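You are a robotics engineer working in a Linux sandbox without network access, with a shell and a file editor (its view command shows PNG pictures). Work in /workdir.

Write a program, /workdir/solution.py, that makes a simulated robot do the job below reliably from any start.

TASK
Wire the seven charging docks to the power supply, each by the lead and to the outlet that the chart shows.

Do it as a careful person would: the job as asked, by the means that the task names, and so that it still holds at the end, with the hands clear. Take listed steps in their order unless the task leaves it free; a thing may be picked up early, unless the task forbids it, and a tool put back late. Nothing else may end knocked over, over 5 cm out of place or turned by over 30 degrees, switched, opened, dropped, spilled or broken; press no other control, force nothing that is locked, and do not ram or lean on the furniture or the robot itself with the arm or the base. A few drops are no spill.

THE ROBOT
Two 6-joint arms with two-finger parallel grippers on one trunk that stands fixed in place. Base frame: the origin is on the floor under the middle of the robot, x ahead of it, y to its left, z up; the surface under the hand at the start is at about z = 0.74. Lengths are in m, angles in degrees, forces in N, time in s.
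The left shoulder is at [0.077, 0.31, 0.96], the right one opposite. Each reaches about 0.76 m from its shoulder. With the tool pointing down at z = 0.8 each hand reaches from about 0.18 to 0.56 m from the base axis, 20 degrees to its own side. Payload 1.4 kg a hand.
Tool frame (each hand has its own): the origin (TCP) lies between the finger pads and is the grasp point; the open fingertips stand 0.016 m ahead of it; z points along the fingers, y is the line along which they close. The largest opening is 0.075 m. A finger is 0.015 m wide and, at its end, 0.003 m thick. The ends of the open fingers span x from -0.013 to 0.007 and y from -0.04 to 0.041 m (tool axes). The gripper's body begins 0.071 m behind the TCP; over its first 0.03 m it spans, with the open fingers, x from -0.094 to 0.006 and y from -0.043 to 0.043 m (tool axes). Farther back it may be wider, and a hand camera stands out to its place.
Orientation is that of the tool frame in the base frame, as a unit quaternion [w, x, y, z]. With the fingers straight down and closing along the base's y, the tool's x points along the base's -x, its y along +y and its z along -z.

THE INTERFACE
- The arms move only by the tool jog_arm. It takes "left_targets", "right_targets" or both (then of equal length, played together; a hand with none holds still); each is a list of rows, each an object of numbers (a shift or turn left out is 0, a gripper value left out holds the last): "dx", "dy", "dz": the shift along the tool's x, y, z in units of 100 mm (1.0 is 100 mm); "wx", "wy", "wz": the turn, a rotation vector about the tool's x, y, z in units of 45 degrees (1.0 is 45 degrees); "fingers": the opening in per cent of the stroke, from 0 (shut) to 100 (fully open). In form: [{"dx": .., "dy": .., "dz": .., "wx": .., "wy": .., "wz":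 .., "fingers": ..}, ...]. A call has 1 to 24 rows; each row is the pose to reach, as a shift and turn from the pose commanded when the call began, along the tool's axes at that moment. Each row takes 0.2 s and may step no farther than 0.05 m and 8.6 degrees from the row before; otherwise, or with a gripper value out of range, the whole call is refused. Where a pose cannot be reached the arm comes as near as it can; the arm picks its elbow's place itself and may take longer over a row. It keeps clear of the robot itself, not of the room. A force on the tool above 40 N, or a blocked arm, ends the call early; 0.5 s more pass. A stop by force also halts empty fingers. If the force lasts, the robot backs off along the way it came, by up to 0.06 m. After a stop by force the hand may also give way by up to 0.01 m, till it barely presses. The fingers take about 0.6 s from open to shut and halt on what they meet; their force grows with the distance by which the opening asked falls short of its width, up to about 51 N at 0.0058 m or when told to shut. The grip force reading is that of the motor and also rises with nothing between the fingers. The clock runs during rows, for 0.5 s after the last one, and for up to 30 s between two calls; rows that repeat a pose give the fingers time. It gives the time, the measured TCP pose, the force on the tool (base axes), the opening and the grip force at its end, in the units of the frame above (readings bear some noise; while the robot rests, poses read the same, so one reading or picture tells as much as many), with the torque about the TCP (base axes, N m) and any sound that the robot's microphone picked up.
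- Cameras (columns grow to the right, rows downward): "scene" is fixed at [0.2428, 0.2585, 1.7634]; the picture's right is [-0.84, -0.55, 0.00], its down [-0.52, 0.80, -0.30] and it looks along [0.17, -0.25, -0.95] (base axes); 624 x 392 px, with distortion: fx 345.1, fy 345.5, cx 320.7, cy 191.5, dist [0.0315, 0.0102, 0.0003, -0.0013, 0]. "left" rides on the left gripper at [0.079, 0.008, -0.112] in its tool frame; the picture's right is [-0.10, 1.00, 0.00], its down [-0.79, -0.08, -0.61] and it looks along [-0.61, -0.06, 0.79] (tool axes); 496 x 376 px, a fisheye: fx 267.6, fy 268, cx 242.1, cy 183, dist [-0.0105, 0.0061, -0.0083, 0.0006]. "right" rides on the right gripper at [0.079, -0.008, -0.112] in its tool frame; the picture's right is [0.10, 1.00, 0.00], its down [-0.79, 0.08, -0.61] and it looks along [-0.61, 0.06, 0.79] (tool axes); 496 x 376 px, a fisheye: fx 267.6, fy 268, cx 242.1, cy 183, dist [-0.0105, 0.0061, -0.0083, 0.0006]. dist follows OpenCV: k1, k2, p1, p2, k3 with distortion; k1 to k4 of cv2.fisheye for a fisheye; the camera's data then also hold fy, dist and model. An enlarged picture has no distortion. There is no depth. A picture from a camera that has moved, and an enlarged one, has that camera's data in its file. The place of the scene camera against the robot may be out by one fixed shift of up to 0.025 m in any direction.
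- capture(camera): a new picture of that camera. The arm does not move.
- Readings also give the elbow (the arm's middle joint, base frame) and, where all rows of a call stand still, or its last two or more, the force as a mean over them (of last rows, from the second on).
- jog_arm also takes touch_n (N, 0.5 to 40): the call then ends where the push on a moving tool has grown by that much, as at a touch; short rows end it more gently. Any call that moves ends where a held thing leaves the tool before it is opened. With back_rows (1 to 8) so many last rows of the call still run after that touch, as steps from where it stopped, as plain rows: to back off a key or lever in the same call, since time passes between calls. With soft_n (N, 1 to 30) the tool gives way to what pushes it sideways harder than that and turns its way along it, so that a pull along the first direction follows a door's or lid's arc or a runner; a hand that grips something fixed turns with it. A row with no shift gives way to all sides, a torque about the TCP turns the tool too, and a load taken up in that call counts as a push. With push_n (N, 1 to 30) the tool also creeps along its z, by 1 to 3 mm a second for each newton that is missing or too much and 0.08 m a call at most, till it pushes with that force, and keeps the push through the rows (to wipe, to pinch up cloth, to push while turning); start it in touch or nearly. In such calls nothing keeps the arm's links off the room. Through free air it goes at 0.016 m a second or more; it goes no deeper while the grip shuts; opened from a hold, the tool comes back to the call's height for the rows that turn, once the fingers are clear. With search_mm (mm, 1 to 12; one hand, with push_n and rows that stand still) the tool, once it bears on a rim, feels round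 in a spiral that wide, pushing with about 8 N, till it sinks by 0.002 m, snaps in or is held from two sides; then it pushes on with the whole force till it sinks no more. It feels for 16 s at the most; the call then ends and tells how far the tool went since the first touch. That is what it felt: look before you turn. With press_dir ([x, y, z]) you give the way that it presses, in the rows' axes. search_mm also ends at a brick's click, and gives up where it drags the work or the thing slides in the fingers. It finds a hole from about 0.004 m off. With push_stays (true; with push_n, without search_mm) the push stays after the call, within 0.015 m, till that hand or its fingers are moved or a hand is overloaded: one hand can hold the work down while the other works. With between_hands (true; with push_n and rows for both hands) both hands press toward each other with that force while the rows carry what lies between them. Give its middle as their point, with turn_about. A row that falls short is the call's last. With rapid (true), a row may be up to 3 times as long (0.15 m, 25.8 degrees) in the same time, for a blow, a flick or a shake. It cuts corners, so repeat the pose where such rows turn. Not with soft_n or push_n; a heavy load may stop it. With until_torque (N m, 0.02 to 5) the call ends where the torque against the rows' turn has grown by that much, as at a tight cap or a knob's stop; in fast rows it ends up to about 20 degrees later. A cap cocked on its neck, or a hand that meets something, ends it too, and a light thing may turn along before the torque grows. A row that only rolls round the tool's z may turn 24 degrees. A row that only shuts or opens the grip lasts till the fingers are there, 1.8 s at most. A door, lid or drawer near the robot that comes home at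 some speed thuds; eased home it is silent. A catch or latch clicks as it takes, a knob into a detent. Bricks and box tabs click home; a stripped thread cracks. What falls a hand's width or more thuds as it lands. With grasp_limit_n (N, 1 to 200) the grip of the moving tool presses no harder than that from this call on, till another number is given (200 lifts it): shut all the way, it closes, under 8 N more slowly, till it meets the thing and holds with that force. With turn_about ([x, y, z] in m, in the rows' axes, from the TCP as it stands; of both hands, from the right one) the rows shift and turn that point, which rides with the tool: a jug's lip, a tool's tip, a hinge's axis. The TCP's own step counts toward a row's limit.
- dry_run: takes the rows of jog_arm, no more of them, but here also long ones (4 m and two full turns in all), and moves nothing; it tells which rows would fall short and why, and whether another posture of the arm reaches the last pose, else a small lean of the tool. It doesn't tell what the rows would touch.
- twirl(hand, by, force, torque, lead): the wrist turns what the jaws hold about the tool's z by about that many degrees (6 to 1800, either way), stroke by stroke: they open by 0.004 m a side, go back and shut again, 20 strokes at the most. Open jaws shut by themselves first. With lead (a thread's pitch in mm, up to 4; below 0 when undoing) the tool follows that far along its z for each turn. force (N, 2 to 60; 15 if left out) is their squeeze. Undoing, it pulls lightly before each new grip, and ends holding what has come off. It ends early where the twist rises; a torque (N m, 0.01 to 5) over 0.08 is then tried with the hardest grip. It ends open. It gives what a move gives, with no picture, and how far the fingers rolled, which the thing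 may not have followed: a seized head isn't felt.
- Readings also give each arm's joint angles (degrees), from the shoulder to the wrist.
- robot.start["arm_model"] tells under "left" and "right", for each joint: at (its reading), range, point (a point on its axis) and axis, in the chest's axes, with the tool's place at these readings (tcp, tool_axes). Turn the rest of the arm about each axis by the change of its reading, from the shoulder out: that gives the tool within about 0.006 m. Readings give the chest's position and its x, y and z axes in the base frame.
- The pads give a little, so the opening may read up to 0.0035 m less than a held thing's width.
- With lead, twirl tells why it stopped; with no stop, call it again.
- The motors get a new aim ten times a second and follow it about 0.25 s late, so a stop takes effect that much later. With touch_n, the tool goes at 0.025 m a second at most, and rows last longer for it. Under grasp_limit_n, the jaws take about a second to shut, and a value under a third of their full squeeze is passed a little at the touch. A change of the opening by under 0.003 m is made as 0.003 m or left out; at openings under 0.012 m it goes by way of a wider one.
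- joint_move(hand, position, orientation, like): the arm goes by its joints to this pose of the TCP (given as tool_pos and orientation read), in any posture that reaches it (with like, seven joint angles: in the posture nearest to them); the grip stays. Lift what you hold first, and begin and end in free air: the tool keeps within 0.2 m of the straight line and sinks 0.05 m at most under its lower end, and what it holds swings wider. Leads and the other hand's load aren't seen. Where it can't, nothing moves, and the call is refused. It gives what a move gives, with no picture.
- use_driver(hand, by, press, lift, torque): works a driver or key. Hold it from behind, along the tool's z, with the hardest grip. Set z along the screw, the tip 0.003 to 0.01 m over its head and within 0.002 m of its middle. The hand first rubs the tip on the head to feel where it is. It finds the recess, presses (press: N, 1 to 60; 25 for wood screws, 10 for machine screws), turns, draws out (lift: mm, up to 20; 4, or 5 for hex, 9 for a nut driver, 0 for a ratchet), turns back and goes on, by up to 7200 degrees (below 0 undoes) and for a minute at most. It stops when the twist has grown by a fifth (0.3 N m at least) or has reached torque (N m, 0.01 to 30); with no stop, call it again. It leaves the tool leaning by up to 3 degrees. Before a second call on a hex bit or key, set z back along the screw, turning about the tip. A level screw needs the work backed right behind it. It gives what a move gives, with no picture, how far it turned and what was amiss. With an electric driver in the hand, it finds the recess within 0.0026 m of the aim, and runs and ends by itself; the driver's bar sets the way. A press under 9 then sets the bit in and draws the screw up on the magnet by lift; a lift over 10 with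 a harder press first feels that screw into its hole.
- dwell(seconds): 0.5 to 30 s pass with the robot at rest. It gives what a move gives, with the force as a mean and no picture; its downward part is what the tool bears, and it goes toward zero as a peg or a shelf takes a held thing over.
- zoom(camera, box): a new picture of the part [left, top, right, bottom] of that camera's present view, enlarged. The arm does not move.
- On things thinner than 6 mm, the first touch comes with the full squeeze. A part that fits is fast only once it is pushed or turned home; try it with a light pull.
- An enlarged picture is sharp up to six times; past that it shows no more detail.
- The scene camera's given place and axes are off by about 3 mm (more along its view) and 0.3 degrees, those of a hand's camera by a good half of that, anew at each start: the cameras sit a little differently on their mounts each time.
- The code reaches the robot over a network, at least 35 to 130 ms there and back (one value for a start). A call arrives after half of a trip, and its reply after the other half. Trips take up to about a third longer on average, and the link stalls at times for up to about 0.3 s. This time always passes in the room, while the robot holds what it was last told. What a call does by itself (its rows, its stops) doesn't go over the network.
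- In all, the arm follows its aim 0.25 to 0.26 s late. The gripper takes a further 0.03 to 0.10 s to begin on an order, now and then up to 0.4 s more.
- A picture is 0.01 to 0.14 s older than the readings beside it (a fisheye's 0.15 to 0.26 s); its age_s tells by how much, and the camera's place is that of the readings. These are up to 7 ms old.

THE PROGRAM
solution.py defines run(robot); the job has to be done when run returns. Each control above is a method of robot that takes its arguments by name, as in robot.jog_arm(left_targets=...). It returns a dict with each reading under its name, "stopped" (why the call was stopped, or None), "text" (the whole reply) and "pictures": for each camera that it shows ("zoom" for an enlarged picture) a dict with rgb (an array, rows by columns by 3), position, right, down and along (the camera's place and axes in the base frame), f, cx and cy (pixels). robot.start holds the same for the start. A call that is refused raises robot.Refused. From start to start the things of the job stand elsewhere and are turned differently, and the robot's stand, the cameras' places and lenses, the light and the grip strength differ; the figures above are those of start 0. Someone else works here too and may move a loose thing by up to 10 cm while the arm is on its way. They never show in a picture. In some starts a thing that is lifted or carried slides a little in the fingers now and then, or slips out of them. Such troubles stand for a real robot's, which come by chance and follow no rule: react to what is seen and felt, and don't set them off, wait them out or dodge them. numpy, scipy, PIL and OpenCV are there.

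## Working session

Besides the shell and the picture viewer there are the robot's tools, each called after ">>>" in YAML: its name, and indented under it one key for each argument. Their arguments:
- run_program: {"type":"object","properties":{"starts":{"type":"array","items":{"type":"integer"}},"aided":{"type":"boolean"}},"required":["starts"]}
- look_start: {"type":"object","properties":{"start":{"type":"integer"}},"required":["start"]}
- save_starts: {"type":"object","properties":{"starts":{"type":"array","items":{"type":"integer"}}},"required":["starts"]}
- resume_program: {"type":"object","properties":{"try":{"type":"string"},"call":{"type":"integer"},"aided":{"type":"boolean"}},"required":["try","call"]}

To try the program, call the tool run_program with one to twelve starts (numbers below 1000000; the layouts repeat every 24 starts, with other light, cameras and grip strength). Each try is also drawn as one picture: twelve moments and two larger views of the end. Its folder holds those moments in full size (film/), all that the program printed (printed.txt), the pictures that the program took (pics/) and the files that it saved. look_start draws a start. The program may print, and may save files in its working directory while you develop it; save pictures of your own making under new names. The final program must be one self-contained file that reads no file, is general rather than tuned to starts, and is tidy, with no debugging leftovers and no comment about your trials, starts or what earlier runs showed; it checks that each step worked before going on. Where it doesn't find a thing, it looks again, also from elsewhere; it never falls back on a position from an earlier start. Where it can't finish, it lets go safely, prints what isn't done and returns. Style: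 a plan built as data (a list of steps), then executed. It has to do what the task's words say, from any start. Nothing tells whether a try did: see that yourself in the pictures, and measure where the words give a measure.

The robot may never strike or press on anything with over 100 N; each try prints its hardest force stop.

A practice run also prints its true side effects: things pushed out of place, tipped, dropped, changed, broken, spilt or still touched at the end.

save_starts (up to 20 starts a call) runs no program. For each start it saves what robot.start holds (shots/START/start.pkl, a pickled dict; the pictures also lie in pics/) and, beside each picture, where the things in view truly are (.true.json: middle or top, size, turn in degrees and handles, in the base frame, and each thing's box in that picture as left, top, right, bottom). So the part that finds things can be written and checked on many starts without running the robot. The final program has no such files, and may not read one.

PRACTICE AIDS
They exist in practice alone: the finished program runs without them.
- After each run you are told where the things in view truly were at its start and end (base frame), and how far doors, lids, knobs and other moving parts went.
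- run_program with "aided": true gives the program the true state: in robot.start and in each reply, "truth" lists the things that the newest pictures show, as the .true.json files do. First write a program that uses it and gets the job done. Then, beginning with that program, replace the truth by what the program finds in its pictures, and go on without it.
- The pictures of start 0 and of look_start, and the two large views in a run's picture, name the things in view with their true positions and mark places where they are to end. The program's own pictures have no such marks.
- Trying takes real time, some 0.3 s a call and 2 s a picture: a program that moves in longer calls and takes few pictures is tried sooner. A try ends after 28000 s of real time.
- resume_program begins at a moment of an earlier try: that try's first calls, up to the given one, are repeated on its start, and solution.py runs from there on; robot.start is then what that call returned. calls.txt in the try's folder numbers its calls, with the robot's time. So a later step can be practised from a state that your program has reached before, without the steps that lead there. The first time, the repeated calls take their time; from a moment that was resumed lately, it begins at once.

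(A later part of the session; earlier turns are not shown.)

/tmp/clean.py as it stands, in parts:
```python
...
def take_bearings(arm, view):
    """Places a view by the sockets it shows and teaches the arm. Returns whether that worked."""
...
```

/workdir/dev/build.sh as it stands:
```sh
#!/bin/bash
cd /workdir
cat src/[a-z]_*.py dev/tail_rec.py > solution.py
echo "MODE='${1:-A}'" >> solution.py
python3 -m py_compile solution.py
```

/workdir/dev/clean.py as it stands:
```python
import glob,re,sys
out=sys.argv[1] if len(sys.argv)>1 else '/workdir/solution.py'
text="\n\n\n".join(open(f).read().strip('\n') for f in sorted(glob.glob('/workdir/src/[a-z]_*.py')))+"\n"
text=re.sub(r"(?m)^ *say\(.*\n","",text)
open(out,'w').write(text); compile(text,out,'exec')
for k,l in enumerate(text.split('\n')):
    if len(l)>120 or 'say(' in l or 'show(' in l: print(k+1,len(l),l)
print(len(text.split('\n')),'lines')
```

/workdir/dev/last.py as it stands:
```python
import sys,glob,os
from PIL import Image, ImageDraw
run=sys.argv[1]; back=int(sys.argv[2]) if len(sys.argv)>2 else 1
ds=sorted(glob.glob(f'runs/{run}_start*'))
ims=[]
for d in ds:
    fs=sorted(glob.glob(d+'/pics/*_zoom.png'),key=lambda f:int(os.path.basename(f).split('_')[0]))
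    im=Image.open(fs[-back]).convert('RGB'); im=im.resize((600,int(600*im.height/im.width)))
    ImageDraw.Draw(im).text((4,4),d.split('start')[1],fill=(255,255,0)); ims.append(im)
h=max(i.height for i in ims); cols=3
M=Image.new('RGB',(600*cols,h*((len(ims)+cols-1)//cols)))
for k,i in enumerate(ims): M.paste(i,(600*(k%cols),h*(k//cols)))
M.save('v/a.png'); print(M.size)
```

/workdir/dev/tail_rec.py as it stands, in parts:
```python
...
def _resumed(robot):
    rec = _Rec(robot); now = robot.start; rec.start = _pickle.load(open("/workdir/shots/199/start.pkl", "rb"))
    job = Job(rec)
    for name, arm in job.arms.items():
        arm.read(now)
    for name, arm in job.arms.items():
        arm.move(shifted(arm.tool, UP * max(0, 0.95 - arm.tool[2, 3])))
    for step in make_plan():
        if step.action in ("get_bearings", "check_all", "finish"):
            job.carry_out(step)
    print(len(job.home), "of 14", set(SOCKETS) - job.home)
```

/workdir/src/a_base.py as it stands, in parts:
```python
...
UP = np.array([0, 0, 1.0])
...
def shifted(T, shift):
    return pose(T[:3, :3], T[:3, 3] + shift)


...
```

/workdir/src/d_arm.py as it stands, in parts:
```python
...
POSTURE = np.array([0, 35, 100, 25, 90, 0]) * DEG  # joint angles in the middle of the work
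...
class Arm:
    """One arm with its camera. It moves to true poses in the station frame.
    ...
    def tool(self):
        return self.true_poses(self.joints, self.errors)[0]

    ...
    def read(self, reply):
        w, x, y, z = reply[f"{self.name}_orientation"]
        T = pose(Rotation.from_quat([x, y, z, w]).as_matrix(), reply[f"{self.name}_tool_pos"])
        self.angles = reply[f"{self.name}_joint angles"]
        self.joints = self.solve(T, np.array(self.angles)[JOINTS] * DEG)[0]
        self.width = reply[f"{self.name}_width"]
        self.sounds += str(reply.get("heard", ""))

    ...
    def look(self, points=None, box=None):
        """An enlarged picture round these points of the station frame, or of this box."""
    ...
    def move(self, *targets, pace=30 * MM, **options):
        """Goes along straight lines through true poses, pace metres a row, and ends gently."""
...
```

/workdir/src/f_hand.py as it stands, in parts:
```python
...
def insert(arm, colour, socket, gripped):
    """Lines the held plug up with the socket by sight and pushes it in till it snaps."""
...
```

```bash
cd /workdir; cat > dev/mkres199.py <<'E'
import sys,glob,os,json,pickle,types
import numpy as np
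from PIL import Image
sys.path.insert(0,'/workdir'); import solution as S
start=pickle.load(open('shots/199/start.pkl','rb'))
fs=sorted(glob.glob('runs/030_start199/pics/*_zoom.png'),key=lambda f:int(os.path.basename(f).split('_')[0]))
class R:
    Refused=Exception
    def zoom(s,**k): return {"pictures":{"zoom":s.pic}}
r=R(); r.start=start; out={}
for name,ks in (('left',range(0,8)),('right',range(10,18))):
    arm=S.Arm(r,name)
    for k in ks:
        r.pic=json.load(open(fs[k][:-3]+'json')); r.pic['rgb']=np.array(Image.open(fs[k]).convert('RGB'))
        arm.joints=S.POSTURE.copy()
        print(name,k,S.take_bearings(arm,arm.look(box=S.WIDE)),end='; ')
    print(np.round(arm.errors[:3],4)); out[name]=(arm.errors,arm.sightings,arm.tones)
pickle.dump(out,open('dev/res199.pkl','wb'))
E
python3 dev/mkres199.py; python3 - <<'E'
p='/workdir/dev/tail_rec.py'
s=open(p).read()
s=s.replace('''        arm.read(now)
''','''        arm.errors, arm.sightings, arm.tones = _pickle.load(open("/workdir/dev/res199.pkl", "rb"))[name]
        arm.read(now); job.ready.append(arm)
''').replace('("get_bearings", "check_all", "finish")','("check_all", "finish")')
open(p,'w').write(s)
E
dev/build.sh B
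```

```text
Traceback (most recent call last):
  File "/workdir/dev/mkres199.py", line 16, in <module>
    print(name,k,S.take_bearings(arm,arm.look(box=S.WIDE)),end='; ')
                                     ~~~~~~~~^^^^^^^^^^^^
  File "/workdir/solution.py", line 1773, in _rec_look
    tag="/".join(sys._getframe(i).f_code.co_name for i in (3, 2, 1)), view=v)
        ~~~~~~~~^^^^^^^^^^^^^^^^^^^^^^^^^^^^^^^^^^^^^^^^^^^^^^^^^^^^
  File "/workdir/solution.py", line 1773, in <genexpr>
    tag="/".join(sys._getframe(i).f_code.co_name for i in (3, 2, 1)), view=v)
                 ~~~~~~~~~~~~~^^^
ValueError: call stack is not deep enough
```

```bash
cd /workdir; sed -i 's/^sys.path.insert(0,.\/workdir.); import solution as S/sys.path.insert(0,"\/workdir"); import solution as S; S.Arm.look=S._look/' dev/mkres199.py; python3 dev/mkres199.py
```

```text
left 0 True; left 1 True; left 2 True; left 3 True; left 4 True; left 5 True; left 6 True; left 7 True; [-0.46  0.02 -0.77]
right 10 True; right 11 True; right 12 True; right 13 True; right 14 True; right 15 True; right 16 True; right 17 True; [-0.46  0.02 -0.77]
```

>>> resume_program:
  try: "030_start199"
  call: 1243

```text
start 199: the program crashed; ended at 1963 s after 0 calls; force stops 0; side effects: none; picture: runs/033_start199/film.png
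truly, at the start (base frame, m): red lead middle [0.391, 0.255, 0.743]; red plug middle [0.501, 0.293, 0.747], turned 97.0 degrees; red plug middle [0.507, 0.247, 0.747], turned 97.0 degrees; blue lead middle [0.268, 0.097, 0.744]; blue plug middle [0.356, 0.178, 0.747], turned 124.0 degrees; blue plug middle [0.379, 0.132, 0.748], turned 117.0 degrees; yellow lead middle [0.328, 0.147, 0.744]; yellow plug middle [0.447, 0.134, 0.747], turned 72.0 degrees; yellow plug middle [0.426, 0.089, 0.747], turned 73.0 degrees; green lead middle [0.344, 0.063, 0.743]; green plug middle [0.458, 0.032, 0.747], turned 64.0 degrees; green plug middle [0.437, -0.008, 0.747], turned 64.0 degrees; white lead middle [0.282, -0.08, 0.743]; white plug middle [0.398, -0.098, 0.747], turned 70.0 degrees; white plug middle [0.383, -0.141, 0.747], turned 70.0 degrees; orange lead middle [0.265, -0.222, 0.743]
truly, at the end (base frame, m): red lead middle [0.423, 0.174, 0.773]; red plug middle [0.555, 0.16, 0.819], turned 89.0 degrees; red plug middle [0.479, 0.101, 0.764], turned 89.0 degrees; blue lead middle [0.325, 0.026, 0.767]; blue plug middle [0.481, 0.02, 0.764], turned 89.0 degrees; blue plug middle [0.225, -0.027, 0.748], turned 32.0 degrees; yellow lead middle [0.34, -0.041, 0.757]; yellow plug middle [0.324, -0.146, 0.748], turned 139.0 degrees; yellow plug middle [0.355, -0.146, 0.748], turned 16.0 degrees; green lead middle [0.434, 0.174, 0.781]; green plug middle [0.481, 0.061, 0.764], turned 89.0 degrees; green plug middle [0.556, 0.25, 0.819], turned 90.0 degrees; white lead middle [0.436, 0.066, 0.77]; white plug middle [0.481, -0.02, 0.764], turned 89.0 degrees; white plug middle [0.556, 0.07, 0.819], turned 90.0 degrees; orange lead middle [0.424, -0.217, 0.768]
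MODE B
real time 1 in calls 0
Traceback (most recent call last):
  File "solution.py", line 1789, in run
    _resumed(robot)
    ~~~~~~~~^^^^^^^
  File "solution.py", line 1811, in _resumed
    arm.move(shifted(arm.tool, UP * max(0, 0.95 - arm.tool[2, 3])))
    ~~~~~~~~^^^^^^^^^^^^^^^^^^^^^^^^^^^^^^^^^^^^^^^^^^^^^^^^^^^^^^^
  File "solution.py", line 835, in move
    raise Trouble(f"the {self.name} arm does not reach there")
<run_path>.Trouble: the left arm does not reach there
```

```bash
cd /workdir; python3 - <<'E'
p='/workdir/dev/tail_rec.py'
s=open(p).read()
a='''    for name, arm in job.arms.items():
        arm.move(shifted(arm.tool, UP * max(0, 0.95 - arm.tool[2, 3])))
'''
assert a in s
open(p,'w').write(s.replace(a,''))
E
dev/build.sh B
```

```text
(no output)
```

>>> resume_program:
  try: "030_start199"
  call: 1243

```text
start 199: the program ran to its end; ended at 2702 s after 422 calls; force stops 0; side effects: none; picture: runs/034_start199/film.png
truly, at the start (base frame, m): red lead middle [0.391, 0.255, 0.743]; red plug middle [0.501, 0.293, 0.747], turned 97.0 degrees; red plug middle [0.507, 0.247, 0.747], turned 97.0 degrees; blue lead middle [0.268, 0.097, 0.744]; blue plug middle [0.356, 0.178, 0.747], turned 124.0 degrees; blue plug middle [0.379, 0.132, 0.748], turned 117.0 degrees; yellow lead middle [0.328, 0.147, 0.744]; yellow plug middle [0.447, 0.134, 0.747], turned 72.0 degrees; yellow plug middle [0.426, 0.089, 0.747], turned 73.0 degrees; green lead middle [0.344, 0.063, 0.743]; green plug middle [0.458, 0.032, 0.747], turned 64.0 degrees; green plug middle [0.437, -0.008, 0.747], turned 64.0 degrees; white lead middle [0.282, -0.08, 0.743]; white plug middle [0.398, -0.098, 0.747], turned 70.0 degrees; white plug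 middle [0.383, -0.141, 0.747], turned 70.0 degrees; orange lead middle [0.265, -0.222, 0.743]
truly, at the end (base frame, m): red lead middle [0.423, 0.172, 0.773]; red plug middle [0.555, 0.16, 0.819], turned 89.0 degrees; red plug middle [0.481, 0.1, 0.764], turned 90.0 degrees; blue lead middle [0.465, 0.002, 0.806]; blue plug middle [0.481, 0.02, 0.764], turned 90.0 degrees; blue plug middle [0.556, -0.02, 0.819], turned 91.0 degrees; yellow lead middle [0.472, -0.06, 0.799]; yellow plug middle [0.481, -0.14, 0.764], turned 90.0 degrees; yellow plug middle [0.556, -0.11, 0.819], turned -90.0 degrees; green lead middle [0.435, 0.175, 0.779]; green plug middle [0.481, 0.061, 0.764], turned 89.0 degrees; green plug middle [0.556, 0.25, 0.819], turned 90.0 degrees; white lead middle [0.436, 0.066, 0.77]; white plug middle [0.481, -0.02, 0.764], turned 89.0 degrees; white plug middle [0.556, 0.07, 0.819], turned 90.0 degrees; orange lead middle [0.425, -0.218, 0.767]
3
[c363 v78]   haul (11.7 -90.5 81.8 h-0.1 p11.9) strain 0.7 0.0133
[c364 v78]   haul (12.6 -87.6 57.5 h0.3 p12.3) strain 0.7 0.0133
[c367 v80] held (16.7 -0.3 -13.0 h0.1 p-12.7) 0.89 heel [-12.73   0.31  -6.77] expected [-12.65   0.08  -6.48] w 0.0133
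[c367 v80] socket False [ 0.   0.  -0.6] tip [-11.85   0.26   0.6 ] bias [-0.04 -0.18 -0.28 -0.11  0.27  0.02] elbow 108
[c370 v80] near [-4.88 -0.37 -0.48]
[c371 v80] poke [ 6.18 -0.33  0.6 ]
[c372 v80]   push (4, 4) [ 8.83 -0.27  2.54] 0.0133 
[c373 v80]   push (8, 11, 11) [10.36 -1.6   4.1 ] 0.0133 
[c374 v80]   stop: stopped in row 5 (right hand): the arm was blocked; the commanded pose is now the measured one
[c374 v80]   push (11, 15, 18, 20, 20) [14.37 -0.43  2.91] 0.0133 
[c376 v80]   stop: stopped in row 8 (right hand): the arm was blocked; the commanded pose is now the measured one
[c376 v80]   push (12, 18, 23, 26, 26) [19.7  -0.33  3.97] 0.0133 snap
[c391 v84] shortfalls {'battery dock': [-0.2, 0.1], 'mister dock': [-0.1, -0.1], 'outlet 1': [1.1, 1.2], 'outlet 2': [-0.1, -0.1], 'outlet 3': [-0.1, -0.0], 'outlet 4': [0.1, -0.1], 'outlet 5': [-0.1, 0.3], 'outlet 6': [0.1, 0.0], 'outlet 7': [0.1, -0.0], 'pager dock': [-0.1], 'radio dock': [-0.0, -0.0], 'scanner dock': [0.2, 0.4], 'scrubber dock': [0.2, 0.4], 'torch dock': [-0.0]} set()
[c391 v84] ===== reseat ('outlet 1', np.float64(0.0011562150549344272))
[c399 v86] hover (-12.9 121.7 0.1 h-1.1 p-1.2) 1.00 (-16.8 121.7 2.7 h-1.1 p-3.7) 0.98 (-18.2 121.1 10.9 h-2.0 p0.7) 0.21
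[c401 v86] down 0.9 [ 0.39 -1.16  0.87]
[c402 v86] grip 0.0134
[c403 v86]   push (4, 4) [12.54  1.3   0.88] 0.0134 
[c404 v86]   push (8, 11, 11) [14.96  3.37  2.36] 0.0134 
[c405 v86]   stop: stopped in row 5 (left hand): the arm was blocked; the commanded pose is now the measured one
[c405 v86]   push (11, 15, 18, 20, 20) [13.82  1.46  1.16] 0.0134 
[c407 v86]   stop: stopped in row 9 (left hand): the arm was blocked; the commanded pose is now the measured one
[c407 v86]   push (12, 18, 23, 26, 26) [14.97  1.78  2.01] 0.0134 
[c421 v90] shortfalls {'battery dock': [-0.2, 0.0], 'mister dock': [-0.0, -0.2], 'outlet 1': [0.1, 0.1], 'outlet 2': [-0.1, -0.1], 'outlet 3': [-0.1, 0.0], 'outlet 4': [0.0, -0.2], 'outlet 5': [-0.1, 0.2], 'outlet 6': [0.0, 0.0], 'outlet 7': [0.1, -0.0], 'pager dock': [-0.1], 'radio dock': [-0.1, -0.1], 'scanner dock': [0.5, 0.2], 'scrubber dock': [0.1, 0.3], 'torch dock': [0.1]} set()
[c421 v90] ===== finish ()
14 of 14 set()
real time 695 in calls 646
```

```bash
cd /workdir; python3 dev/clean.py; diff dev/solution_clean_30.py solution.py; cp solution.py dev/solution_clean_35.py
```

```text
1725 lines
1274a1275
>         self.lifting = True  # whether whole leads may be lifted, which pulls out a lead knotted to them
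1402c1403,1404
<         runs under a wired lead: lifting it would thread one through the other.
---
>         runs under a wired lead, or under any lead if it is not bound for a socket but for the back
>         of the table: lifting it would thread one through the other.
1411c1413
<         grips, covers = [], self.wired() - {colour}
---
>         grips, covers = [], (self.wired() if socket else set(COLOURS)) - {colour}
1500c1502
<         if (astray or late) and is_firm(arm, hold):
---
>         if (astray or late) and self.lifting and is_firm(arm, hold):
1541c1543
<         if self.misses[colour] >= 2 and self.loose_ends(colour) == 1:
---
>         if self.misses[colour] >= 2 and self.loose_ends(colour) == 1 and self.lifting:
1650a1653
>             self.lifting = laps_left == 3
1664c1667
<         name = f"{step.action}({', '.join(map(str, step.arguments))})"
---
>         name = " ".join((step.action, *step.arguments[:1]))
```

>>> run_program:
  starts: [205,206,208,209,211,214,215,217,221,223,224,247]

```text
start 205: the program ran to its end; ended at 2082 s after 1287 calls; force stops 0; side effects: none; picture: runs/035_start205/film.png
truly, at the start (base frame, m): red lead middle [0.262, 0.175, 0.744]; red plug middle [0.367, 0.234, 0.747], turned 107.0 degrees; red plug middle [0.374, 0.19, 0.747], turned 109.0 degrees; blue lead middle [0.369, 0.21, 0.745]; blue plug middle [0.483, 0.188, 0.747], turned 68.0 degrees; blue plug middle [0.465, 0.146, 0.747], turned 68.0 degrees; yellow lead middle [0.293, 0.113, 0.746]; yellow plug middle [0.394, 0.068, 0.748], turned -108.0 degrees; yellow plug middle [0.37, 0.028, 0.747], turned -140.0 degrees; green lead middle [0.346, 0.03, 0.743]; green plug middle [0.461, 0.007, 0.747], turned 68.0 degrees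; green plug middle [0.443, -0.036, 0.747], turned 67.0 degrees; white lead middle [0.34, -0.077, 0.743]; white plug middle [0.457, -0.093, 0.747], turned 71.0 degrees; white plug middle [0.442, -0.136, 0.747], turned 71.0 degrees; orange lead middle [0.317, -0.215, 0.743]
truly, at the end (base frame, m): red lead middle [0.421, 0.104, 0.773]; red plug middle [0.556, 0.11, 0.818], turned 88.0 degrees; red plug middle [0.481, 0.05, 0.764], turned 89.0 degrees; blue lead middle [0.436, -0.057, 0.793]; blue plug middle [0.481, -0.03, 0.764], turned -90.0 degrees; blue plug middle [0.556, -0.07, 0.819], turned 90.0 degrees; yellow lead middle [0.439, -0.113, 0.791]; yellow plug middle [0.481, -0.19, 0.764], turned -90.0 degrees; yellow plug middle [0.556, -0.16, 0.819], turned -90.0 degrees; green lead middle [0.448, 0.063, 0.802]; green plug middle [0.556, 0.2, 0.819], turned 88.0 degrees; green plug middle [0.481, 0.009, 0.764], turned 92.0 degrees; white lead middle [0.437, 0.018, 0.769]; white plug middle [0.481, -0.07, 0.764], turned 89.0 degrees; white plug middle [0.556, 0.02, 0.819], turned 89.0 degrees; orange lead middle [0.424, -0.266, 0.766]
move_back blue: the fingers do not have the blue cable alone
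move_back blue: the blue lead is snagged
gave up on move_back blue
wire yellow: the yellow cable is no longer where it was
wire yellow: the yellow cable is no longer where it was
14 of 14 plugs are seen to be fully in

start 206: the program ran to its end; ended at 1640 s after 1080 calls; force stops 0; side effects: none; picture: runs/035_start206/film.png
truly, at the start (base frame, m): red lead middle [0.242, 0.188, 0.744]; red plug middle [0.325, 0.272, 0.747], turned 126.0 degrees; red plug middle [0.346, 0.238, 0.748], turned 124.0 degrees; blue lead middle [0.406, 0.281, 0.743]; blue plug middle [0.513, 0.232, 0.747], turned 54.0 degrees; blue plug middle [0.486, 0.195, 0.747], turned 54.0 degrees; yellow lead middle [0.344, 0.141, 0.743]; yellow plug middle [0.445, 0.094, 0.747], turned 48.0 degrees; yellow plug middle [0.426, 0.051, 0.747], turned 52.0 degrees; green lead middle [0.272, -0.009, 0.743]; green plug middle [0.389, -0.003, 0.747], turned 82.0 degrees; green plug middle [0.382, -0.048, 0.747], turned 82.0 degrees; white lead middle [0.356, -0.151, 0.743]; white plug middle [0.459, -0.092, 0.747], turned 109.0 degrees; white plug middle [0.472, -0.136, 0.747], turned 110.0 degrees; orange lead middle [0.283, -0.201, 0.745]
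truly, at the end (base frame, m): red lead middle [0.423, 0.168, 0.768]; red plug middle [0.556, 0.16, 0.819], turned 90.0 degrees; red plug middle [0.481, 0.1, 0.764], turned 90.0 degrees; blue lead middle [0.424, -0.025, 0.781]; blue plug middle [0.481, 0.02, 0.764], turned -90.0 degrees; blue plug middle [0.556, -0.02, 0.819], turned -90.0 degrees; yellow lead middle [0.434, -0.081, 0.769]; yellow plug middle [0.556, -0.11, 0.819], turned 90.0 degrees; yellow plug middle [0.481, -0.14, 0.764], turned 90.0 degrees; green lead middle [0.436, 0.174, 0.777]; green plug middle [0.481, 0.06, 0.764], turned 90.0 degrees; green plug middle [0.556, 0.25, 0.819], turned 90.0 degrees; white lead middle [0.434, 0.065, 0.772]; white plug middle [0.481, -0.02, 0.764], turned 89.0 degrees; white plug middle [0.556, 0.07, 0.819], turned 90.0 degrees; orange lead middle [0.443, -0.213, 0.772]
wire yellow: the right arm was stopped on its way
wire blue: the blue plug has shifted in the fingers
wire blue: the fingers missed the blue plug
wire blue: the blue cable is no longer where it was
14 of 14 plugs are seen to be fully in

start 208: the program ran to its end; ended at 1360 s after 892 calls; force stops 0; side effects: none; picture: runs/035_start208/film.png
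truly, at the start (base frame, m): red lead middle [0.399, 0.104, 0.744]; red plug middle [0.505, 0.149, 0.747], turned 102.0 degrees; red plug middle [0.515, 0.104, 0.747], turned 102.0 degrees; blue lead middle [0.274, 0.101, 0.743]; blue plug middle [0.39, 0.087, 0.747], turned 72.0 degrees; blue plug middle [0.376, 0.045, 0.747], turned 74.0 degrees; yellow lead middle [0.327, 0.012, 0.743]; yellow plug middle [0.443, 0.027, 0.747], turned 88.0 degrees; yellow plug middle [0.44, -0.018, 0.747], turned 86.0 degrees; green lead middle [0.313, -0.165, 0.743]; green plug middle [0.41, -0.1, 0.747], turned 113.0 degrees; green plug middle [0.428, -0.142, 0.747], turned 113.0 degrees; white lead middle [0.267, -0.24, 0.743]; white plug middle [0.373, -0.189, 0.747], turned 105.0 degrees; white plug middle [0.384, -0.233, 0.747], turned 105.0 degrees; orange lead middle [0.265, -0.334, 0.743]
truly, at the end (base frame, m): red lead middle [0.42, 0.063, 0.768]; red plug middle [0.556, 0.06, 0.819], turned 90.0 degrees; red plug middle [0.481, 0.0, 0.764], turned 90.0 degrees; blue lead middle [0.431, -0.14, 0.795]; blue plug middle [0.556, -0.12, 0.819], turned 90.0 degrees; blue plug middle [0.481, -0.08, 0.764], turned 90.0 degrees; yellow lead middle [0.463, -0.181, 0.793]; yellow plug middle [0.481, -0.24, 0.764], turned 90.0 degrees; yellow plug middle [0.556, -0.21, 0.819], turned 90.0 degrees; green lead middle [0.436, 0.074, 0.777]; green plug middle [0.481, -0.04, 0.764], turned 90.0 degrees; green plug middle [0.556, 0.15, 0.819], turned 90.0 degrees; white lead middle [0.434, -0.035, 0.772]; white plug middle [0.481, -0.12, 0.764], turned 89.0 degrees; white plug middle [0.556, -0.03, 0.819], turned 90.0 degrees; orange lead middle [0.424, -0.315, 0.767]
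14 of 14 plugs are seen to be fully in

start 209: the program ran to its end; ended at 1284 s after 845 calls; force stops 0; side effects: none; picture: runs/035_start209/film.png
truly, at the start (base frame, m): red lead middle [0.386, 0.167, 0.744]; red plug middle [0.492, 0.193, 0.747], turned 87.0 degrees; red plug middle [0.509, 0.143, 0.747], turned 88.0 degrees; blue lead middle [0.293, 0.168, 0.743]; blue plug middle [0.403, 0.126, 0.747], turned 60.0 degrees; blue plug middle [0.379, 0.088, 0.747], turned 58.0 degrees; yellow lead middle [0.306, 0.074, 0.743]; yellow plug middle [0.417, 0.035, 0.747], turned 59.0 degrees; yellow plug middle [0.393, -0.005, 0.747], turned 59.0 degrees; green lead middle [0.308, -0.086, 0.743]; green plug middle [0.421, -0.056, 0.747], turned 93.0 degrees; green plug middle [0.424, -0.102, 0.747], turned 93.0 degrees; white lead middle [0.318, -0.163, 0.743]; white plug middle [0.434, -0.145, 0.747], turned 88.0 degrees; white plug middle [0.432, -0.191, 0.747], turned 88.0 degrees; orange lead middle [0.298, -0.281, 0.743]
truly, at the end (base frame, m): red lead middle [0.419, 0.105, 0.771]; red plug middle [0.556, 0.11, 0.819], turned 90.0 degrees; red plug middle [0.481, 0.05, 0.764], turned 89.0 degrees; blue lead middle [0.435, -0.093, 0.775]; blue plug middle [0.556, -0.07, 0.819], turned 90.0 degrees; blue plug middle [0.481, -0.03, 0.764], turned 89.0 degrees; yellow lead middle [0.426, -0.134, 0.769]; yellow plug middle [0.556, -0.16, 0.819], turned 89.0 degrees; yellow plug middle [0.481, -0.19, 0.764], turned 90.0 degrees; green lead middle [0.436, 0.124, 0.778]; green plug middle [0.481, 0.01, 0.764], turned 89.0 degrees; green plug middle [0.556, 0.2, 0.819], turned 90.0 degrees; white lead middle [0.436, 0.014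, 0.77]; white plug middle [0.481, -0.07, 0.764], turned 90.0 degrees; white plug middle [0.555, 0.019, 0.819], turned 92.0 degrees; orange lead middle [0.424, -0.265, 0.767]
wire yellow: the right arm was stopped on its way
14 of 14 plugs are seen to be fully in

start 211: the program ran to its end; ended at 1313 s after 862 calls; force stops 0; side effects: none; picture: runs/035_start211/film.png
truly, at the start (base frame, m): red lead middle [0.391, 0.123, 0.744]; red plug middle [0.49, 0.185, 0.747], turned 110.0 degrees; red plug middle [0.507, 0.143, 0.747], turned 111.0 degrees; blue lead middle [0.356, 0.1, 0.746]; blue plug middle [0.474, 0.084, 0.748], turned 75.0 degrees; blue plug middle [0.456, 0.038, 0.747], turned 69.0 degrees; yellow lead middle [0.288, -0.029, 0.743]; yellow plug middle [0.403, -0.013, 0.747], turned 87.0 degrees; yellow plug middle [0.401, -0.059, 0.747], turned 87.0 degrees; green lead middle [0.309, -0.113, 0.743]; green plug middle [0.425, -0.1, 0.747], turned 85.0 degrees; green plug middle [0.421, -0.146, 0.747], turned 85.0 degrees; white lead middle [0.306, -0.234, 0.743]; white plug middle [0.413, -0.189, 0.747], turned 99.0 degrees; white plug middle [0.423, -0.234, 0.747], turned 104.0 degrees; orange lead middle [0.26, -0.3, 0.745]
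truly, at the end (base frame, m): red lead middle [0.432, 0.076, 0.773]; red plug middle [0.556, 0.06, 0.819], turned 90.0 degrees; red plug middle [0.48, 0.0, 0.763], turned 89.0 degrees; blue lead middle [0.437, -0.137, 0.775]; blue plug middle [0.481, -0.08, 0.764], turned -91.0 degrees; blue plug middle [0.556, -0.12, 0.819], turned -90.0 degrees; yellow lead middle [0.425, -0.186, 0.768]; yellow plug middle [0.556, -0.21, 0.819], turned 90.0 degrees; yellow plug middle [0.481, -0.24, 0.764], turned 90.0 degrees; green lead middle [0.438, 0.073, 0.778]; green plug middle [0.48, -0.04, 0.765], turned 91.0 degrees; green plug middle [0.556, 0.15, 0.819], turned 90.0 degrees; white lead middle [0.433, -0.036, 0.775]; white plug middle [0.481, -0.12, 0.764], turned 90.0 degrees; white plug middle [0.556, -0.03, 0.819], turned 91.0 degrees; orange lead middle [0.445, -0.314, 0.771]
wire yellow: the right arm was stopped on its way
14 of 14 plugs are seen to be fully in

start 214: the program ran to its end; ended at 1114 s after 751 calls; force stops 0; side effects: none; picture: runs/035_start214/film.png
truly, at the start (base frame, m): red lead middle [0.395, 0.156, 0.743]; red plug middle [0.497, 0.215, 0.747], turned 108.0 degrees; red plug middle [0.511, 0.171, 0.747], turned 108.0 degrees; blue lead middle [0.279, 0.086, 0.744]; blue plug middle [0.383, 0.142, 0.748], turned 107.0 degrees; blue plug middle [0.396, 0.097, 0.747], turned 107.0 degrees; yellow lead middle [0.349, 0.072, 0.748]; yellow plug middle [0.465, 0.081, 0.747], turned 82.0 degrees; yellow plug middle [0.458, 0.035, 0.747], turned 81.0 degrees; green lead middle [0.307, -0.013, 0.743]; green plug middle [0.422, -0.038, 0.747], turned 67.0 degrees; green plug middle [0.404, -0.08, 0.747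], turned 67.0 degrees; white lead middle [0.335, -0.204, 0.743]; white plug middle [0.428, -0.133, 0.747], turned 117.0 degrees; white plug middle [0.448, -0.174, 0.747], turned 117.0 degrees; orange lead middle [0.396, -0.329, 0.744]
truly, at the end (base frame, m): red lead middle [0.423, 0.118, 0.768]; red plug middle [0.556, 0.11, 0.819], turned 90.0 degrees; red plug middle [0.481, 0.05, 0.764], turned 90.0 degrees; blue lead middle [0.435, -0.094, 0.781]; blue plug middle [0.556, -0.07, 0.819], turned 90.0 degrees; blue plug middle [0.481, -0.03, 0.764], turned 90.0 degrees; yellow lead middle [0.419, -0.164, 0.769]; yellow plug middle [0.481, -0.19, 0.764], turned 90.0 degrees; yellow plug middle [0.556, -0.16, 0.819], turned 90.0 degrees; green lead middle [0.436, 0.124, 0.778]; green plug middle [0.481, 0.011, 0.764], turned 89.0 degrees; green plug middle [0.556, 0.2, 0.819], turned 90.0 degrees; white lead middle [0.433, 0.014, 0.773]; white plug middle [0.481, -0.07, 0.764], turned 90.0 degrees; white plug middle [0.556, 0.02, 0.818], turned 90.0 degrees; orange lead middle [0.427, -0.263, 0.764]
14 of 14 plugs are seen to be fully in

start 215: the program ran to its end; ended at 1028 s after 714 calls; force stops 0; side effects: none; picture: runs/035_start215/film.png
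truly, at the start (base frame, m): red lead middle [0.387, 0.275, 0.743]; red plug middle [0.502, 0.295, 0.747], turned 89.0 degrees; red plug middle [0.501, 0.249, 0.747], turned 89.0 degrees; blue lead middle [0.359, 0.122, 0.748]; blue plug middle [0.454, 0.188, 0.747], turned 113.0 degrees; blue plug middle [0.472, 0.147, 0.747], turned 113.0 degrees; yellow lead middle [0.299, 0.15, 0.743]; yellow plug middle [0.407, 0.105, 0.747], turned 56.0 degrees; yellow plug middle [0.381, 0.067, 0.747], turned 56.0 degrees; green lead middle [0.345, 0.036, 0.743]; green plug middle [0.465, 0.047, 0.747], turned 74.0 degrees; green plug middle [0.452, 0.003, 0.747], turned 74.0 degrees; white lead middle [0.349, -0.122, 0.743]; white plug middle [0.451, -0.065, 0.747], turned 108.0 degrees; white plug middle [0.465, -0.108, 0.747], turned 108.0 degrees; orange lead middle [0.355, -0.211, 0.743]
truly, at the end (base frame, m): red lead middle [0.419, 0.163, 0.772]; red plug middle [0.556, 0.16, 0.819], turned 90.0 degrees; red plug middle [0.481, 0.1, 0.764], turned 90.0 degrees; blue lead middle [0.42, -0.033, 0.773]; blue plug middle [0.481, 0.02, 0.764], turned 90.0 degrees; blue plug middle [0.556, -0.02, 0.819], turned 90.0 degrees; yellow lead middle [0.425, -0.086, 0.769]; yellow plug middle [0.556, -0.11, 0.819], turned 90.0 degrees; yellow plug middle [0.481, -0.14, 0.764], turned 90.0 degrees; green lead middle [0.438, 0.172, 0.777]; green plug middle [0.481, 0.06, 0.764], turned 90.0 degrees; green plug middle [0.556, 0.25, 0.819], turned 90.0 degrees; white lead middle [0.435, 0.065, 0.771]; white plug middle [0.481, -0.02, 0.764], turned 90.0 degrees; white plug middle [0.556, 0.07, 0.819], turned 90.0 degrees; orange lead middle [0.424, -0.216, 0.768]
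14 of 14 plugs are seen to be fully in

start 217: the program ran to its end; ended at 1275 s after 801 calls; force stops 0; side effects: none; picture: runs/035_start217/film.png
truly, at the start (base frame, m): red lead middle [0.261, 0.035, 0.743]; red plug middle [0.346, 0.116, 0.747], turned 122.0 degrees; red plug middle [0.37, 0.077, 0.747], turned 122.0 degrees; blue lead middle [0.355, -0.02, 0.743]; blue plug middle [0.455, 0.042, 0.747], turned 111.0 degrees; blue plug middle [0.471, -0.001, 0.747], turned 111.0 degrees; yellow lead middle [0.289, -0.069, 0.744]; yellow plug middle [0.404, -0.044, 0.748], turned 93.0 degrees; yellow plug middle [0.405, -0.091, 0.747], turned 91.0 degrees; green lead middle [0.347, -0.131, 0.743]; green plug middle [0.464, -0.128, 0.747], turned 80.0 degrees; green plug middle [0.456, -0.174, 0.747], turned 80.0 degrees; white lead middle [0.276, -0.238, 0.743]; white plug middle [0.391, -0.215, 0.747], turned 90.0 degrees; white plug middle [0.391, -0.261, 0.747], turned 90.0 degrees; orange lead middle [0.403, -0.358, 0.743]
truly, at the end (base frame, m): red lead middle [0.424, 0.02, 0.768]; red plug middle [0.556, 0.01, 0.819], turned 90.0 degrees; red plug middle [0.48, -0.05, 0.764], turned 90.0 degrees; blue lead middle [0.441, -0.194, 0.792]; blue plug middle [0.556, -0.17, 0.819], turned 90.0 degrees; blue plug middle [0.481, -0.13, 0.764], turned 90.0 degrees; yellow lead middle [0.425, -0.235, 0.769]; yellow plug middle [0.556, -0.26, 0.819], turned 90.0 degrees; yellow plug middle [0.481, -0.29, 0.764], turned 90.0 degrees; green lead middle [0.434, 0.025, 0.777]; green plug middle [0.481, -0.09, 0.764], turned 90.0 degrees; green plug middle [0.556, 0.1, 0.819], turned 90.0 degrees; white lead middle [0.437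, -0.084, 0.769]; white plug middle [0.481, -0.17, 0.764], turned 89.0 degrees; white plug middle [0.556, -0.08, 0.819], turned 90.0 degrees; orange lead middle [0.424, -0.365, 0.767]
14 of 14 plugs are seen to be fully in

start 221: the program ran to its end; ended at 1017 s after 677 calls; force stops 0; side effects: none; picture: runs/035_start221/film.png
truly, at the start (base frame, m): red lead middle [0.308, 0.224, 0.744]; red plug middle [0.408, 0.288, 0.747], turned 111.0 degrees; red plug middle [0.422, 0.243, 0.748], turned 112.0 degrees; blue lead middle [0.421, 0.208, 0.743]; blue plug middle [0.527, 0.258, 0.747], turned 103.0 degrees; blue plug middle [0.539, 0.213, 0.747], turned 103.0 degrees; yellow lead middle [0.264, 0.066, 0.743]; yellow plug middle [0.375, 0.104, 0.747], turned 97.0 degrees; yellow plug middle [0.381, 0.058, 0.747], turned 97.0 degrees; green lead middle [0.282, -0.002, 0.743]; green plug middle [0.397, 0.021, 0.747], turned 90.0 degrees; green plug middle [0.397, -0.025, 0.747], turned 90.0 degrees; white lead middle [0.284, -0.144, 0.744]; white plug middle [0.378, -0.083, 0.747], turned 108.0 degrees; white plug middle [0.403, -0.121, 0.747], turned 107.0 degrees; orange lead middle [0.276, -0.195, 0.744]
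truly, at the end (base frame, m): red lead middle [0.432, 0.178, 0.768]; red plug middle [0.556, 0.16, 0.819], turned 90.0 degrees; red plug middle [0.481, 0.1, 0.764], turned 90.0 degrees; blue lead middle [0.43, -0.042, 0.778]; blue plug middle [0.556, -0.02, 0.819], turned -91.0 degrees; blue plug middle [0.481, 0.021, 0.764], turned 89.0 degrees; yellow lead middle [0.425, -0.087, 0.768]; yellow plug middle [0.556, -0.11, 0.819], turned 90.0 degrees; yellow plug middle [0.481, -0.14, 0.764], turned 90.0 degrees; green lead middle [0.429, 0.174, 0.775]; green plug middle [0.481, 0.06, 0.764], turned 90.0 degrees; green plug middle [0.556, 0.25, 0.819], turned 90.0 degrees; white lead middle [0.464, -0.032, 0.777]; white plug middle [0.481, -0.02, 0.764], turned 90.0 degrees; white plug middle [0.556, 0.07, 0.819], turned 90.0 degrees; orange lead middle [0.426, -0.205, 0.767]
14 of 14 plugs are seen to be fully in

start 223: the program ran to its end; ended at 1244 s after 832 calls; force stops 0; side effects: none; picture: runs/035_start223/film.png
truly, at the start (base frame, m): red lead middle [0.391, 0.255, 0.743]; red plug middle [0.501, 0.293, 0.747], turned 97.0 degrees; red plug middle [0.507, 0.247, 0.747], turned 97.0 degrees; blue lead middle [0.268, 0.097, 0.744]; blue plug middle [0.356, 0.178, 0.747], turned 124.0 degrees; blue plug middle [0.379, 0.132, 0.748], turned 117.0 degrees; yellow lead middle [0.328, 0.147, 0.744]; yellow plug middle [0.447, 0.134, 0.747], turned 72.0 degrees; yellow plug middle [0.426, 0.089, 0.747], turned 73.0 degrees; green lead middle [0.344, 0.063, 0.743]; green plug middle [0.458, 0.032, 0.747], turned 64.0 degrees; green plug middle [0.437, -0.008, 0.747], turned 64.0 degrees; white lead middle [0.282, -0.08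, 0.743]; white plug middle [0.398, -0.098, 0.747], turned 70.0 degrees; white plug middle [0.383, -0.141, 0.747], turned 70.0 degrees; orange lead middle [0.265, -0.222, 0.743]
truly, at the end (base frame, m): red lead middle [0.431, 0.176, 0.772]; red plug middle [0.556, 0.16, 0.819], turned 90.0 degrees; red plug middle [0.481, 0.1, 0.764], turned 90.0 degrees; blue lead middle [0.422, -0.037, 0.775]; blue plug middle [0.556, -0.02, 0.819], turned -90.0 degrees; blue plug middle [0.481, 0.021, 0.764], turned -91.0 degrees; yellow lead middle [0.424, -0.088, 0.769]; yellow plug middle [0.556, -0.11, 0.819], turned 90.0 degrees; yellow plug middle [0.481, -0.14, 0.764], turned 90.0 degrees; green lead middle [0.432, 0.176, 0.775]; green plug middle [0.481, 0.06, 0.764], turned 89.0 degrees; green plug middle [0.556, 0.25, 0.819], turned 90.0 degrees; white lead middle [0.433, 0.068, 0.775]; white plug middle [0.481, -0.02, 0.764], turned 90.0 degrees; white plug middle [0.556, 0.07, 0.819], turned 90.0 degrees; orange lead middle [0.424, -0.215, 0.767]
wire blue: the blue plug is no longer where it was
14 of 14 plugs are seen to be fully in

start 224: the program ran to its end; ended at 1337 s after 863 calls; force stops 0; side effects: none; picture: runs/035_start224/film.png
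truly, at the start (base frame, m): red lead middle [0.378, 0.177, 0.744]; red plug middle [0.498, 0.184, 0.747], turned 85.0 degrees; red plug middle [0.484, 0.142, 0.747], turned 88.0 degrees; blue lead middle [0.336, 0.13, 0.744]; blue plug middle [0.441, 0.08, 0.747], turned 56.0 degrees; blue plug middle [0.418, 0.047, 0.747], turned 55.0 degrees; yellow lead middle [0.323, -0.061, 0.743]; yellow plug middle [0.431, -0.015, 0.747], turned 102.0 degrees; yellow plug middle [0.44, -0.06, 0.747], turned 102.0 degrees; green lead middle [0.335, -0.15, 0.743]; green plug middle [0.444, -0.108, 0.747], turned 100.0 degrees; green plug middle [0.452, -0.153, 0.747], turned 100.0 degrees; white lead middle [0.328, -0.252, 0.743]; white plug middle [0.432, -0.198, 0.747], turned 106.0 degrees; white plug middle [0.445, -0.242, 0.747], turned 106.0 degrees; orange lead middle [0.366, -0.326, 0.743]
truly, at the end (base frame, m): red lead middle [0.425, 0.074, 0.769]; red plug middle [0.556, 0.06, 0.819], turned 90.0 degrees; red plug middle [0.48, 0.001, 0.765], turned 88.0 degrees; blue lead middle [0.443, -0.139, 0.783]; blue plug middle [0.556, -0.12, 0.819], turned 90.0 degrees; blue plug middle [0.48, -0.079, 0.764], turned 88.0 degrees; yellow lead middle [0.427, -0.182, 0.769]; yellow plug middle [0.556, -0.21, 0.819], turned 89.0 degrees; yellow plug middle [0.481, -0.24, 0.764], turned 90.0 degrees; green lead middle [0.436, 0.075, 0.776]; green plug middle [0.481, -0.04, 0.764], turned 89.0 degrees; green plug middle [0.556, 0.15, 0.819], turned 91.0 degrees; white lead middle [0.434, -0.035, 0.773]; white plug middle [0.481, -0.12, 0.764], turned 89.0 degrees; white plug middle [0.556, -0.03, 0.819], turned 90.0 degrees; orange lead middle [0.424, -0.315, 0.767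]
14 of 14 plugs are seen to be fully in

start 247: the program ran to its end; ended at 1332 s after 912 calls; force stops 0; side effects: none; picture: runs/035_start247/film.png
truly, at the start (base frame, m): red lead middle [0.391, 0.255, 0.743]; red plug middle [0.501, 0.293, 0.747], turned 97.0 degrees; red plug middle [0.507, 0.247, 0.747], turned 97.0 degrees; blue lead middle [0.268, 0.097, 0.744]; blue plug middle [0.356, 0.178, 0.747], turned 124.0 degrees; blue plug middle [0.379, 0.132, 0.748], turned 117.0 degrees; yellow lead middle [0.328, 0.147, 0.744]; yellow plug middle [0.447, 0.134, 0.747], turned 72.0 degrees; yellow plug middle [0.426, 0.089, 0.747], turned 73.0 degrees; green lead middle [0.344, 0.062, 0.743]; green plug middle [0.458, 0.032, 0.747], turned 64.0 degrees; green plug middle [0.437, -0.008, 0.747], turned 64.0 degrees; white lead middle [0.282, -0.08, 0.743]; white plug middle [0.398, -0.098, 0.747], turned 70.0 degrees; white plug middle [0.383, -0.141, 0.747], turned 70.0 degrees; orange lead middle [0.265, -0.223, 0.743]
truly, at the end (base frame, m): red lead middle [0.431, 0.177, 0.769]; red plug middle [0.556, 0.16, 0.819], turned 90.0 degrees; red plug middle [0.481, 0.1, 0.764], turned 90.0 degrees; blue lead middle [0.422, -0.036, 0.774]; blue plug middle [0.556, -0.02, 0.819], turned -90.0 degrees; blue plug middle [0.48, 0.021, 0.764], turned -92.0 degrees; yellow lead middle [0.419, -0.105, 0.766]; yellow plug middle [0.556, -0.11, 0.819], turned 90.0 degrees; yellow plug middle [0.481, -0.14, 0.764], turned 90.0 degrees; green lead middle [0.437, 0.17, 0.771]; green plug middle [0.481, 0.06, 0.764], turned 89.0 degrees; green plug middle [0.555, 0.25, 0.818], turned 91.0 degrees; white lead middle [0.434, 0.064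, 0.774]; white plug middle [0.481, -0.02, 0.764], turned 90.0 degrees; white plug middle [0.556, 0.07, 0.819], turned 90.0 degrees; orange lead middle [0.424, -0.215, 0.766]
move_back yellow: the fingers do not have the yellow cable alone
move_back yellow: the yellow plug sits badly in the fingers
14 of 14 plugs are seen to be fully in
```

```bash
cd /workdir; sed -i 's/600/400/g; s/cols=3/cols=4/' dev/last.py; python3 dev/last.py 035; cp v/a.png v/b.png; grep -h "was stopped on" runs/02[678]_*/printed.txt | head; grep -h -B6 "TROUBLE the right arm was stopped" runs/02[678]_*/printed.txt | cut -c1-200 | head -40; for s in 206 209 211; do echo $s; grep -n joint_move runs/035_start$s/calls.txt | awk '{printf "%s ", $2}'; echo; done | cut -c1-900
```

```text
(1600, 1200)
[c856 v142] TROUBLE the right arm was stopped on its way
[c829 v151] TROUBLE the right arm was stopped on its way
[c558 v116] TROUBLE the right arm was stopped on its way
[c749 v141] TROUBLE the right arm was stopped on its way
[c848 v141]   push (8, 11, 11) [10.96 -2.57  3.17] 0.0136 
[c849 v141]   stop: stopped in row 5 (right hand): the arm was blocked; the commanded pose is now the measured one
[c849 v141]   push (11, 15, 18, 20, 20) [15.98 -0.48  2.26] 0.0136 snap
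[c855 v142] survey right -30 blue(-291.6 62.4 -20.8 h123.4 p0.2)
[c856 v142]   stop: out of reach, approached as far as the arm can: row 11 (row 11: the arm would meet the robot's body; short by 0.006 m and 2.0 degrees)
right joints al
[c856 v142] TROUBLE the right arm was stopped on its way
--
[c826 v150] survey right -65 yellow(-279.7 -68.7 -19.4 h108.8 p-0.3)
[c828 v151] crossing 0
[c828 v151] choice tug right 0.33 (-278.7 -66.3 -19.9 h108.3 p0.6) 1 place (-248.2 -145.0 -22.7 h115.3 p0.0) hold (7.3 0.0 -9.9 h0.0 p10.0)
[c828 v151] tug yellow (-155.0 -100.0 -17.5 h90.0 p0.0)
[c829 v151]   stop: out of reach, approached as far as the arm can: row 4 (row 4: the arm would meet the robot's body; short by 0.003 m and 4.0 degrees)
right joints allo
[c829 v151] TROUBLE the right arm was stopped on its way
--
[c555 v115] grip 0.0134
[c557 v116] held (14.4 -0.1 -11.0 h0.6 p0.2) 1.0 heel [-11.6    0.17  -5.79] expected [-9.63  0.   -5.03] w 0.0134
[c557 v116] fit True draped False
[c557 v116] draw out [-150.  -60.]
[c558 v116]   stop: out of reach, approached as far as the arm can: row 4 (row 4: the arm would meet the robot's body; short by 0.005 m and 3.0 degrees)
right joints allo
[c558 v116] TROUBLE the right arm was stopped on its way
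--
[c747 v141] held (9.2 -0.3 -10.2 h-0.4 p2.9) 0.91 heel [-6.68  0.21 -6.37] expected [-6.74  0.   -6.38] w 0.0134
[c747 v141] fit True draped False
[c747 v141] draw out -30.0
[c748 v141]   haul (-151.3 140.7 71.3 h19.5 p20.7) strain 0.8 0.0134
[c749 v141]   stop: out of reach, approached as far as the arm can: row 3 (row 3: the arm would meet the robot's body; short by 0.003 m and 3.0 degrees)
right joints allo
[c749 v141] TROUBLE the right arm was stopped on its way
206
0.8 3.9 274.5 279.4 326.1 330.7 379.9 384.7 429.9 434.4 471.5 510.1 553.8 837.6 882.9 969.9 1014.8 1019.3 1035.2 1089.7 1171.6 1226.7 1347.4 1355.1 1548.8 1553.6 1561.5 
209
0.8 3.5 285.5 290.4 345.3 361.8 408.5 413.3 421.2 469.3 474.1 487.4 528.4 724.8 773.6 848.5 896.5 951.6 1032.3 1036.8 1114.0 1127.0 1209.0 1217.1 1259.2 1266.8 
211
0.8 3.4 502.0 506.9 516.6 561.4 572.8 616.3 750.0 754.6 809.6 888.3 965.7 1026.8 1106.5 1109.7 1114.0 1158.8 1242.2 1283.9 1288.6 1296.0 
```

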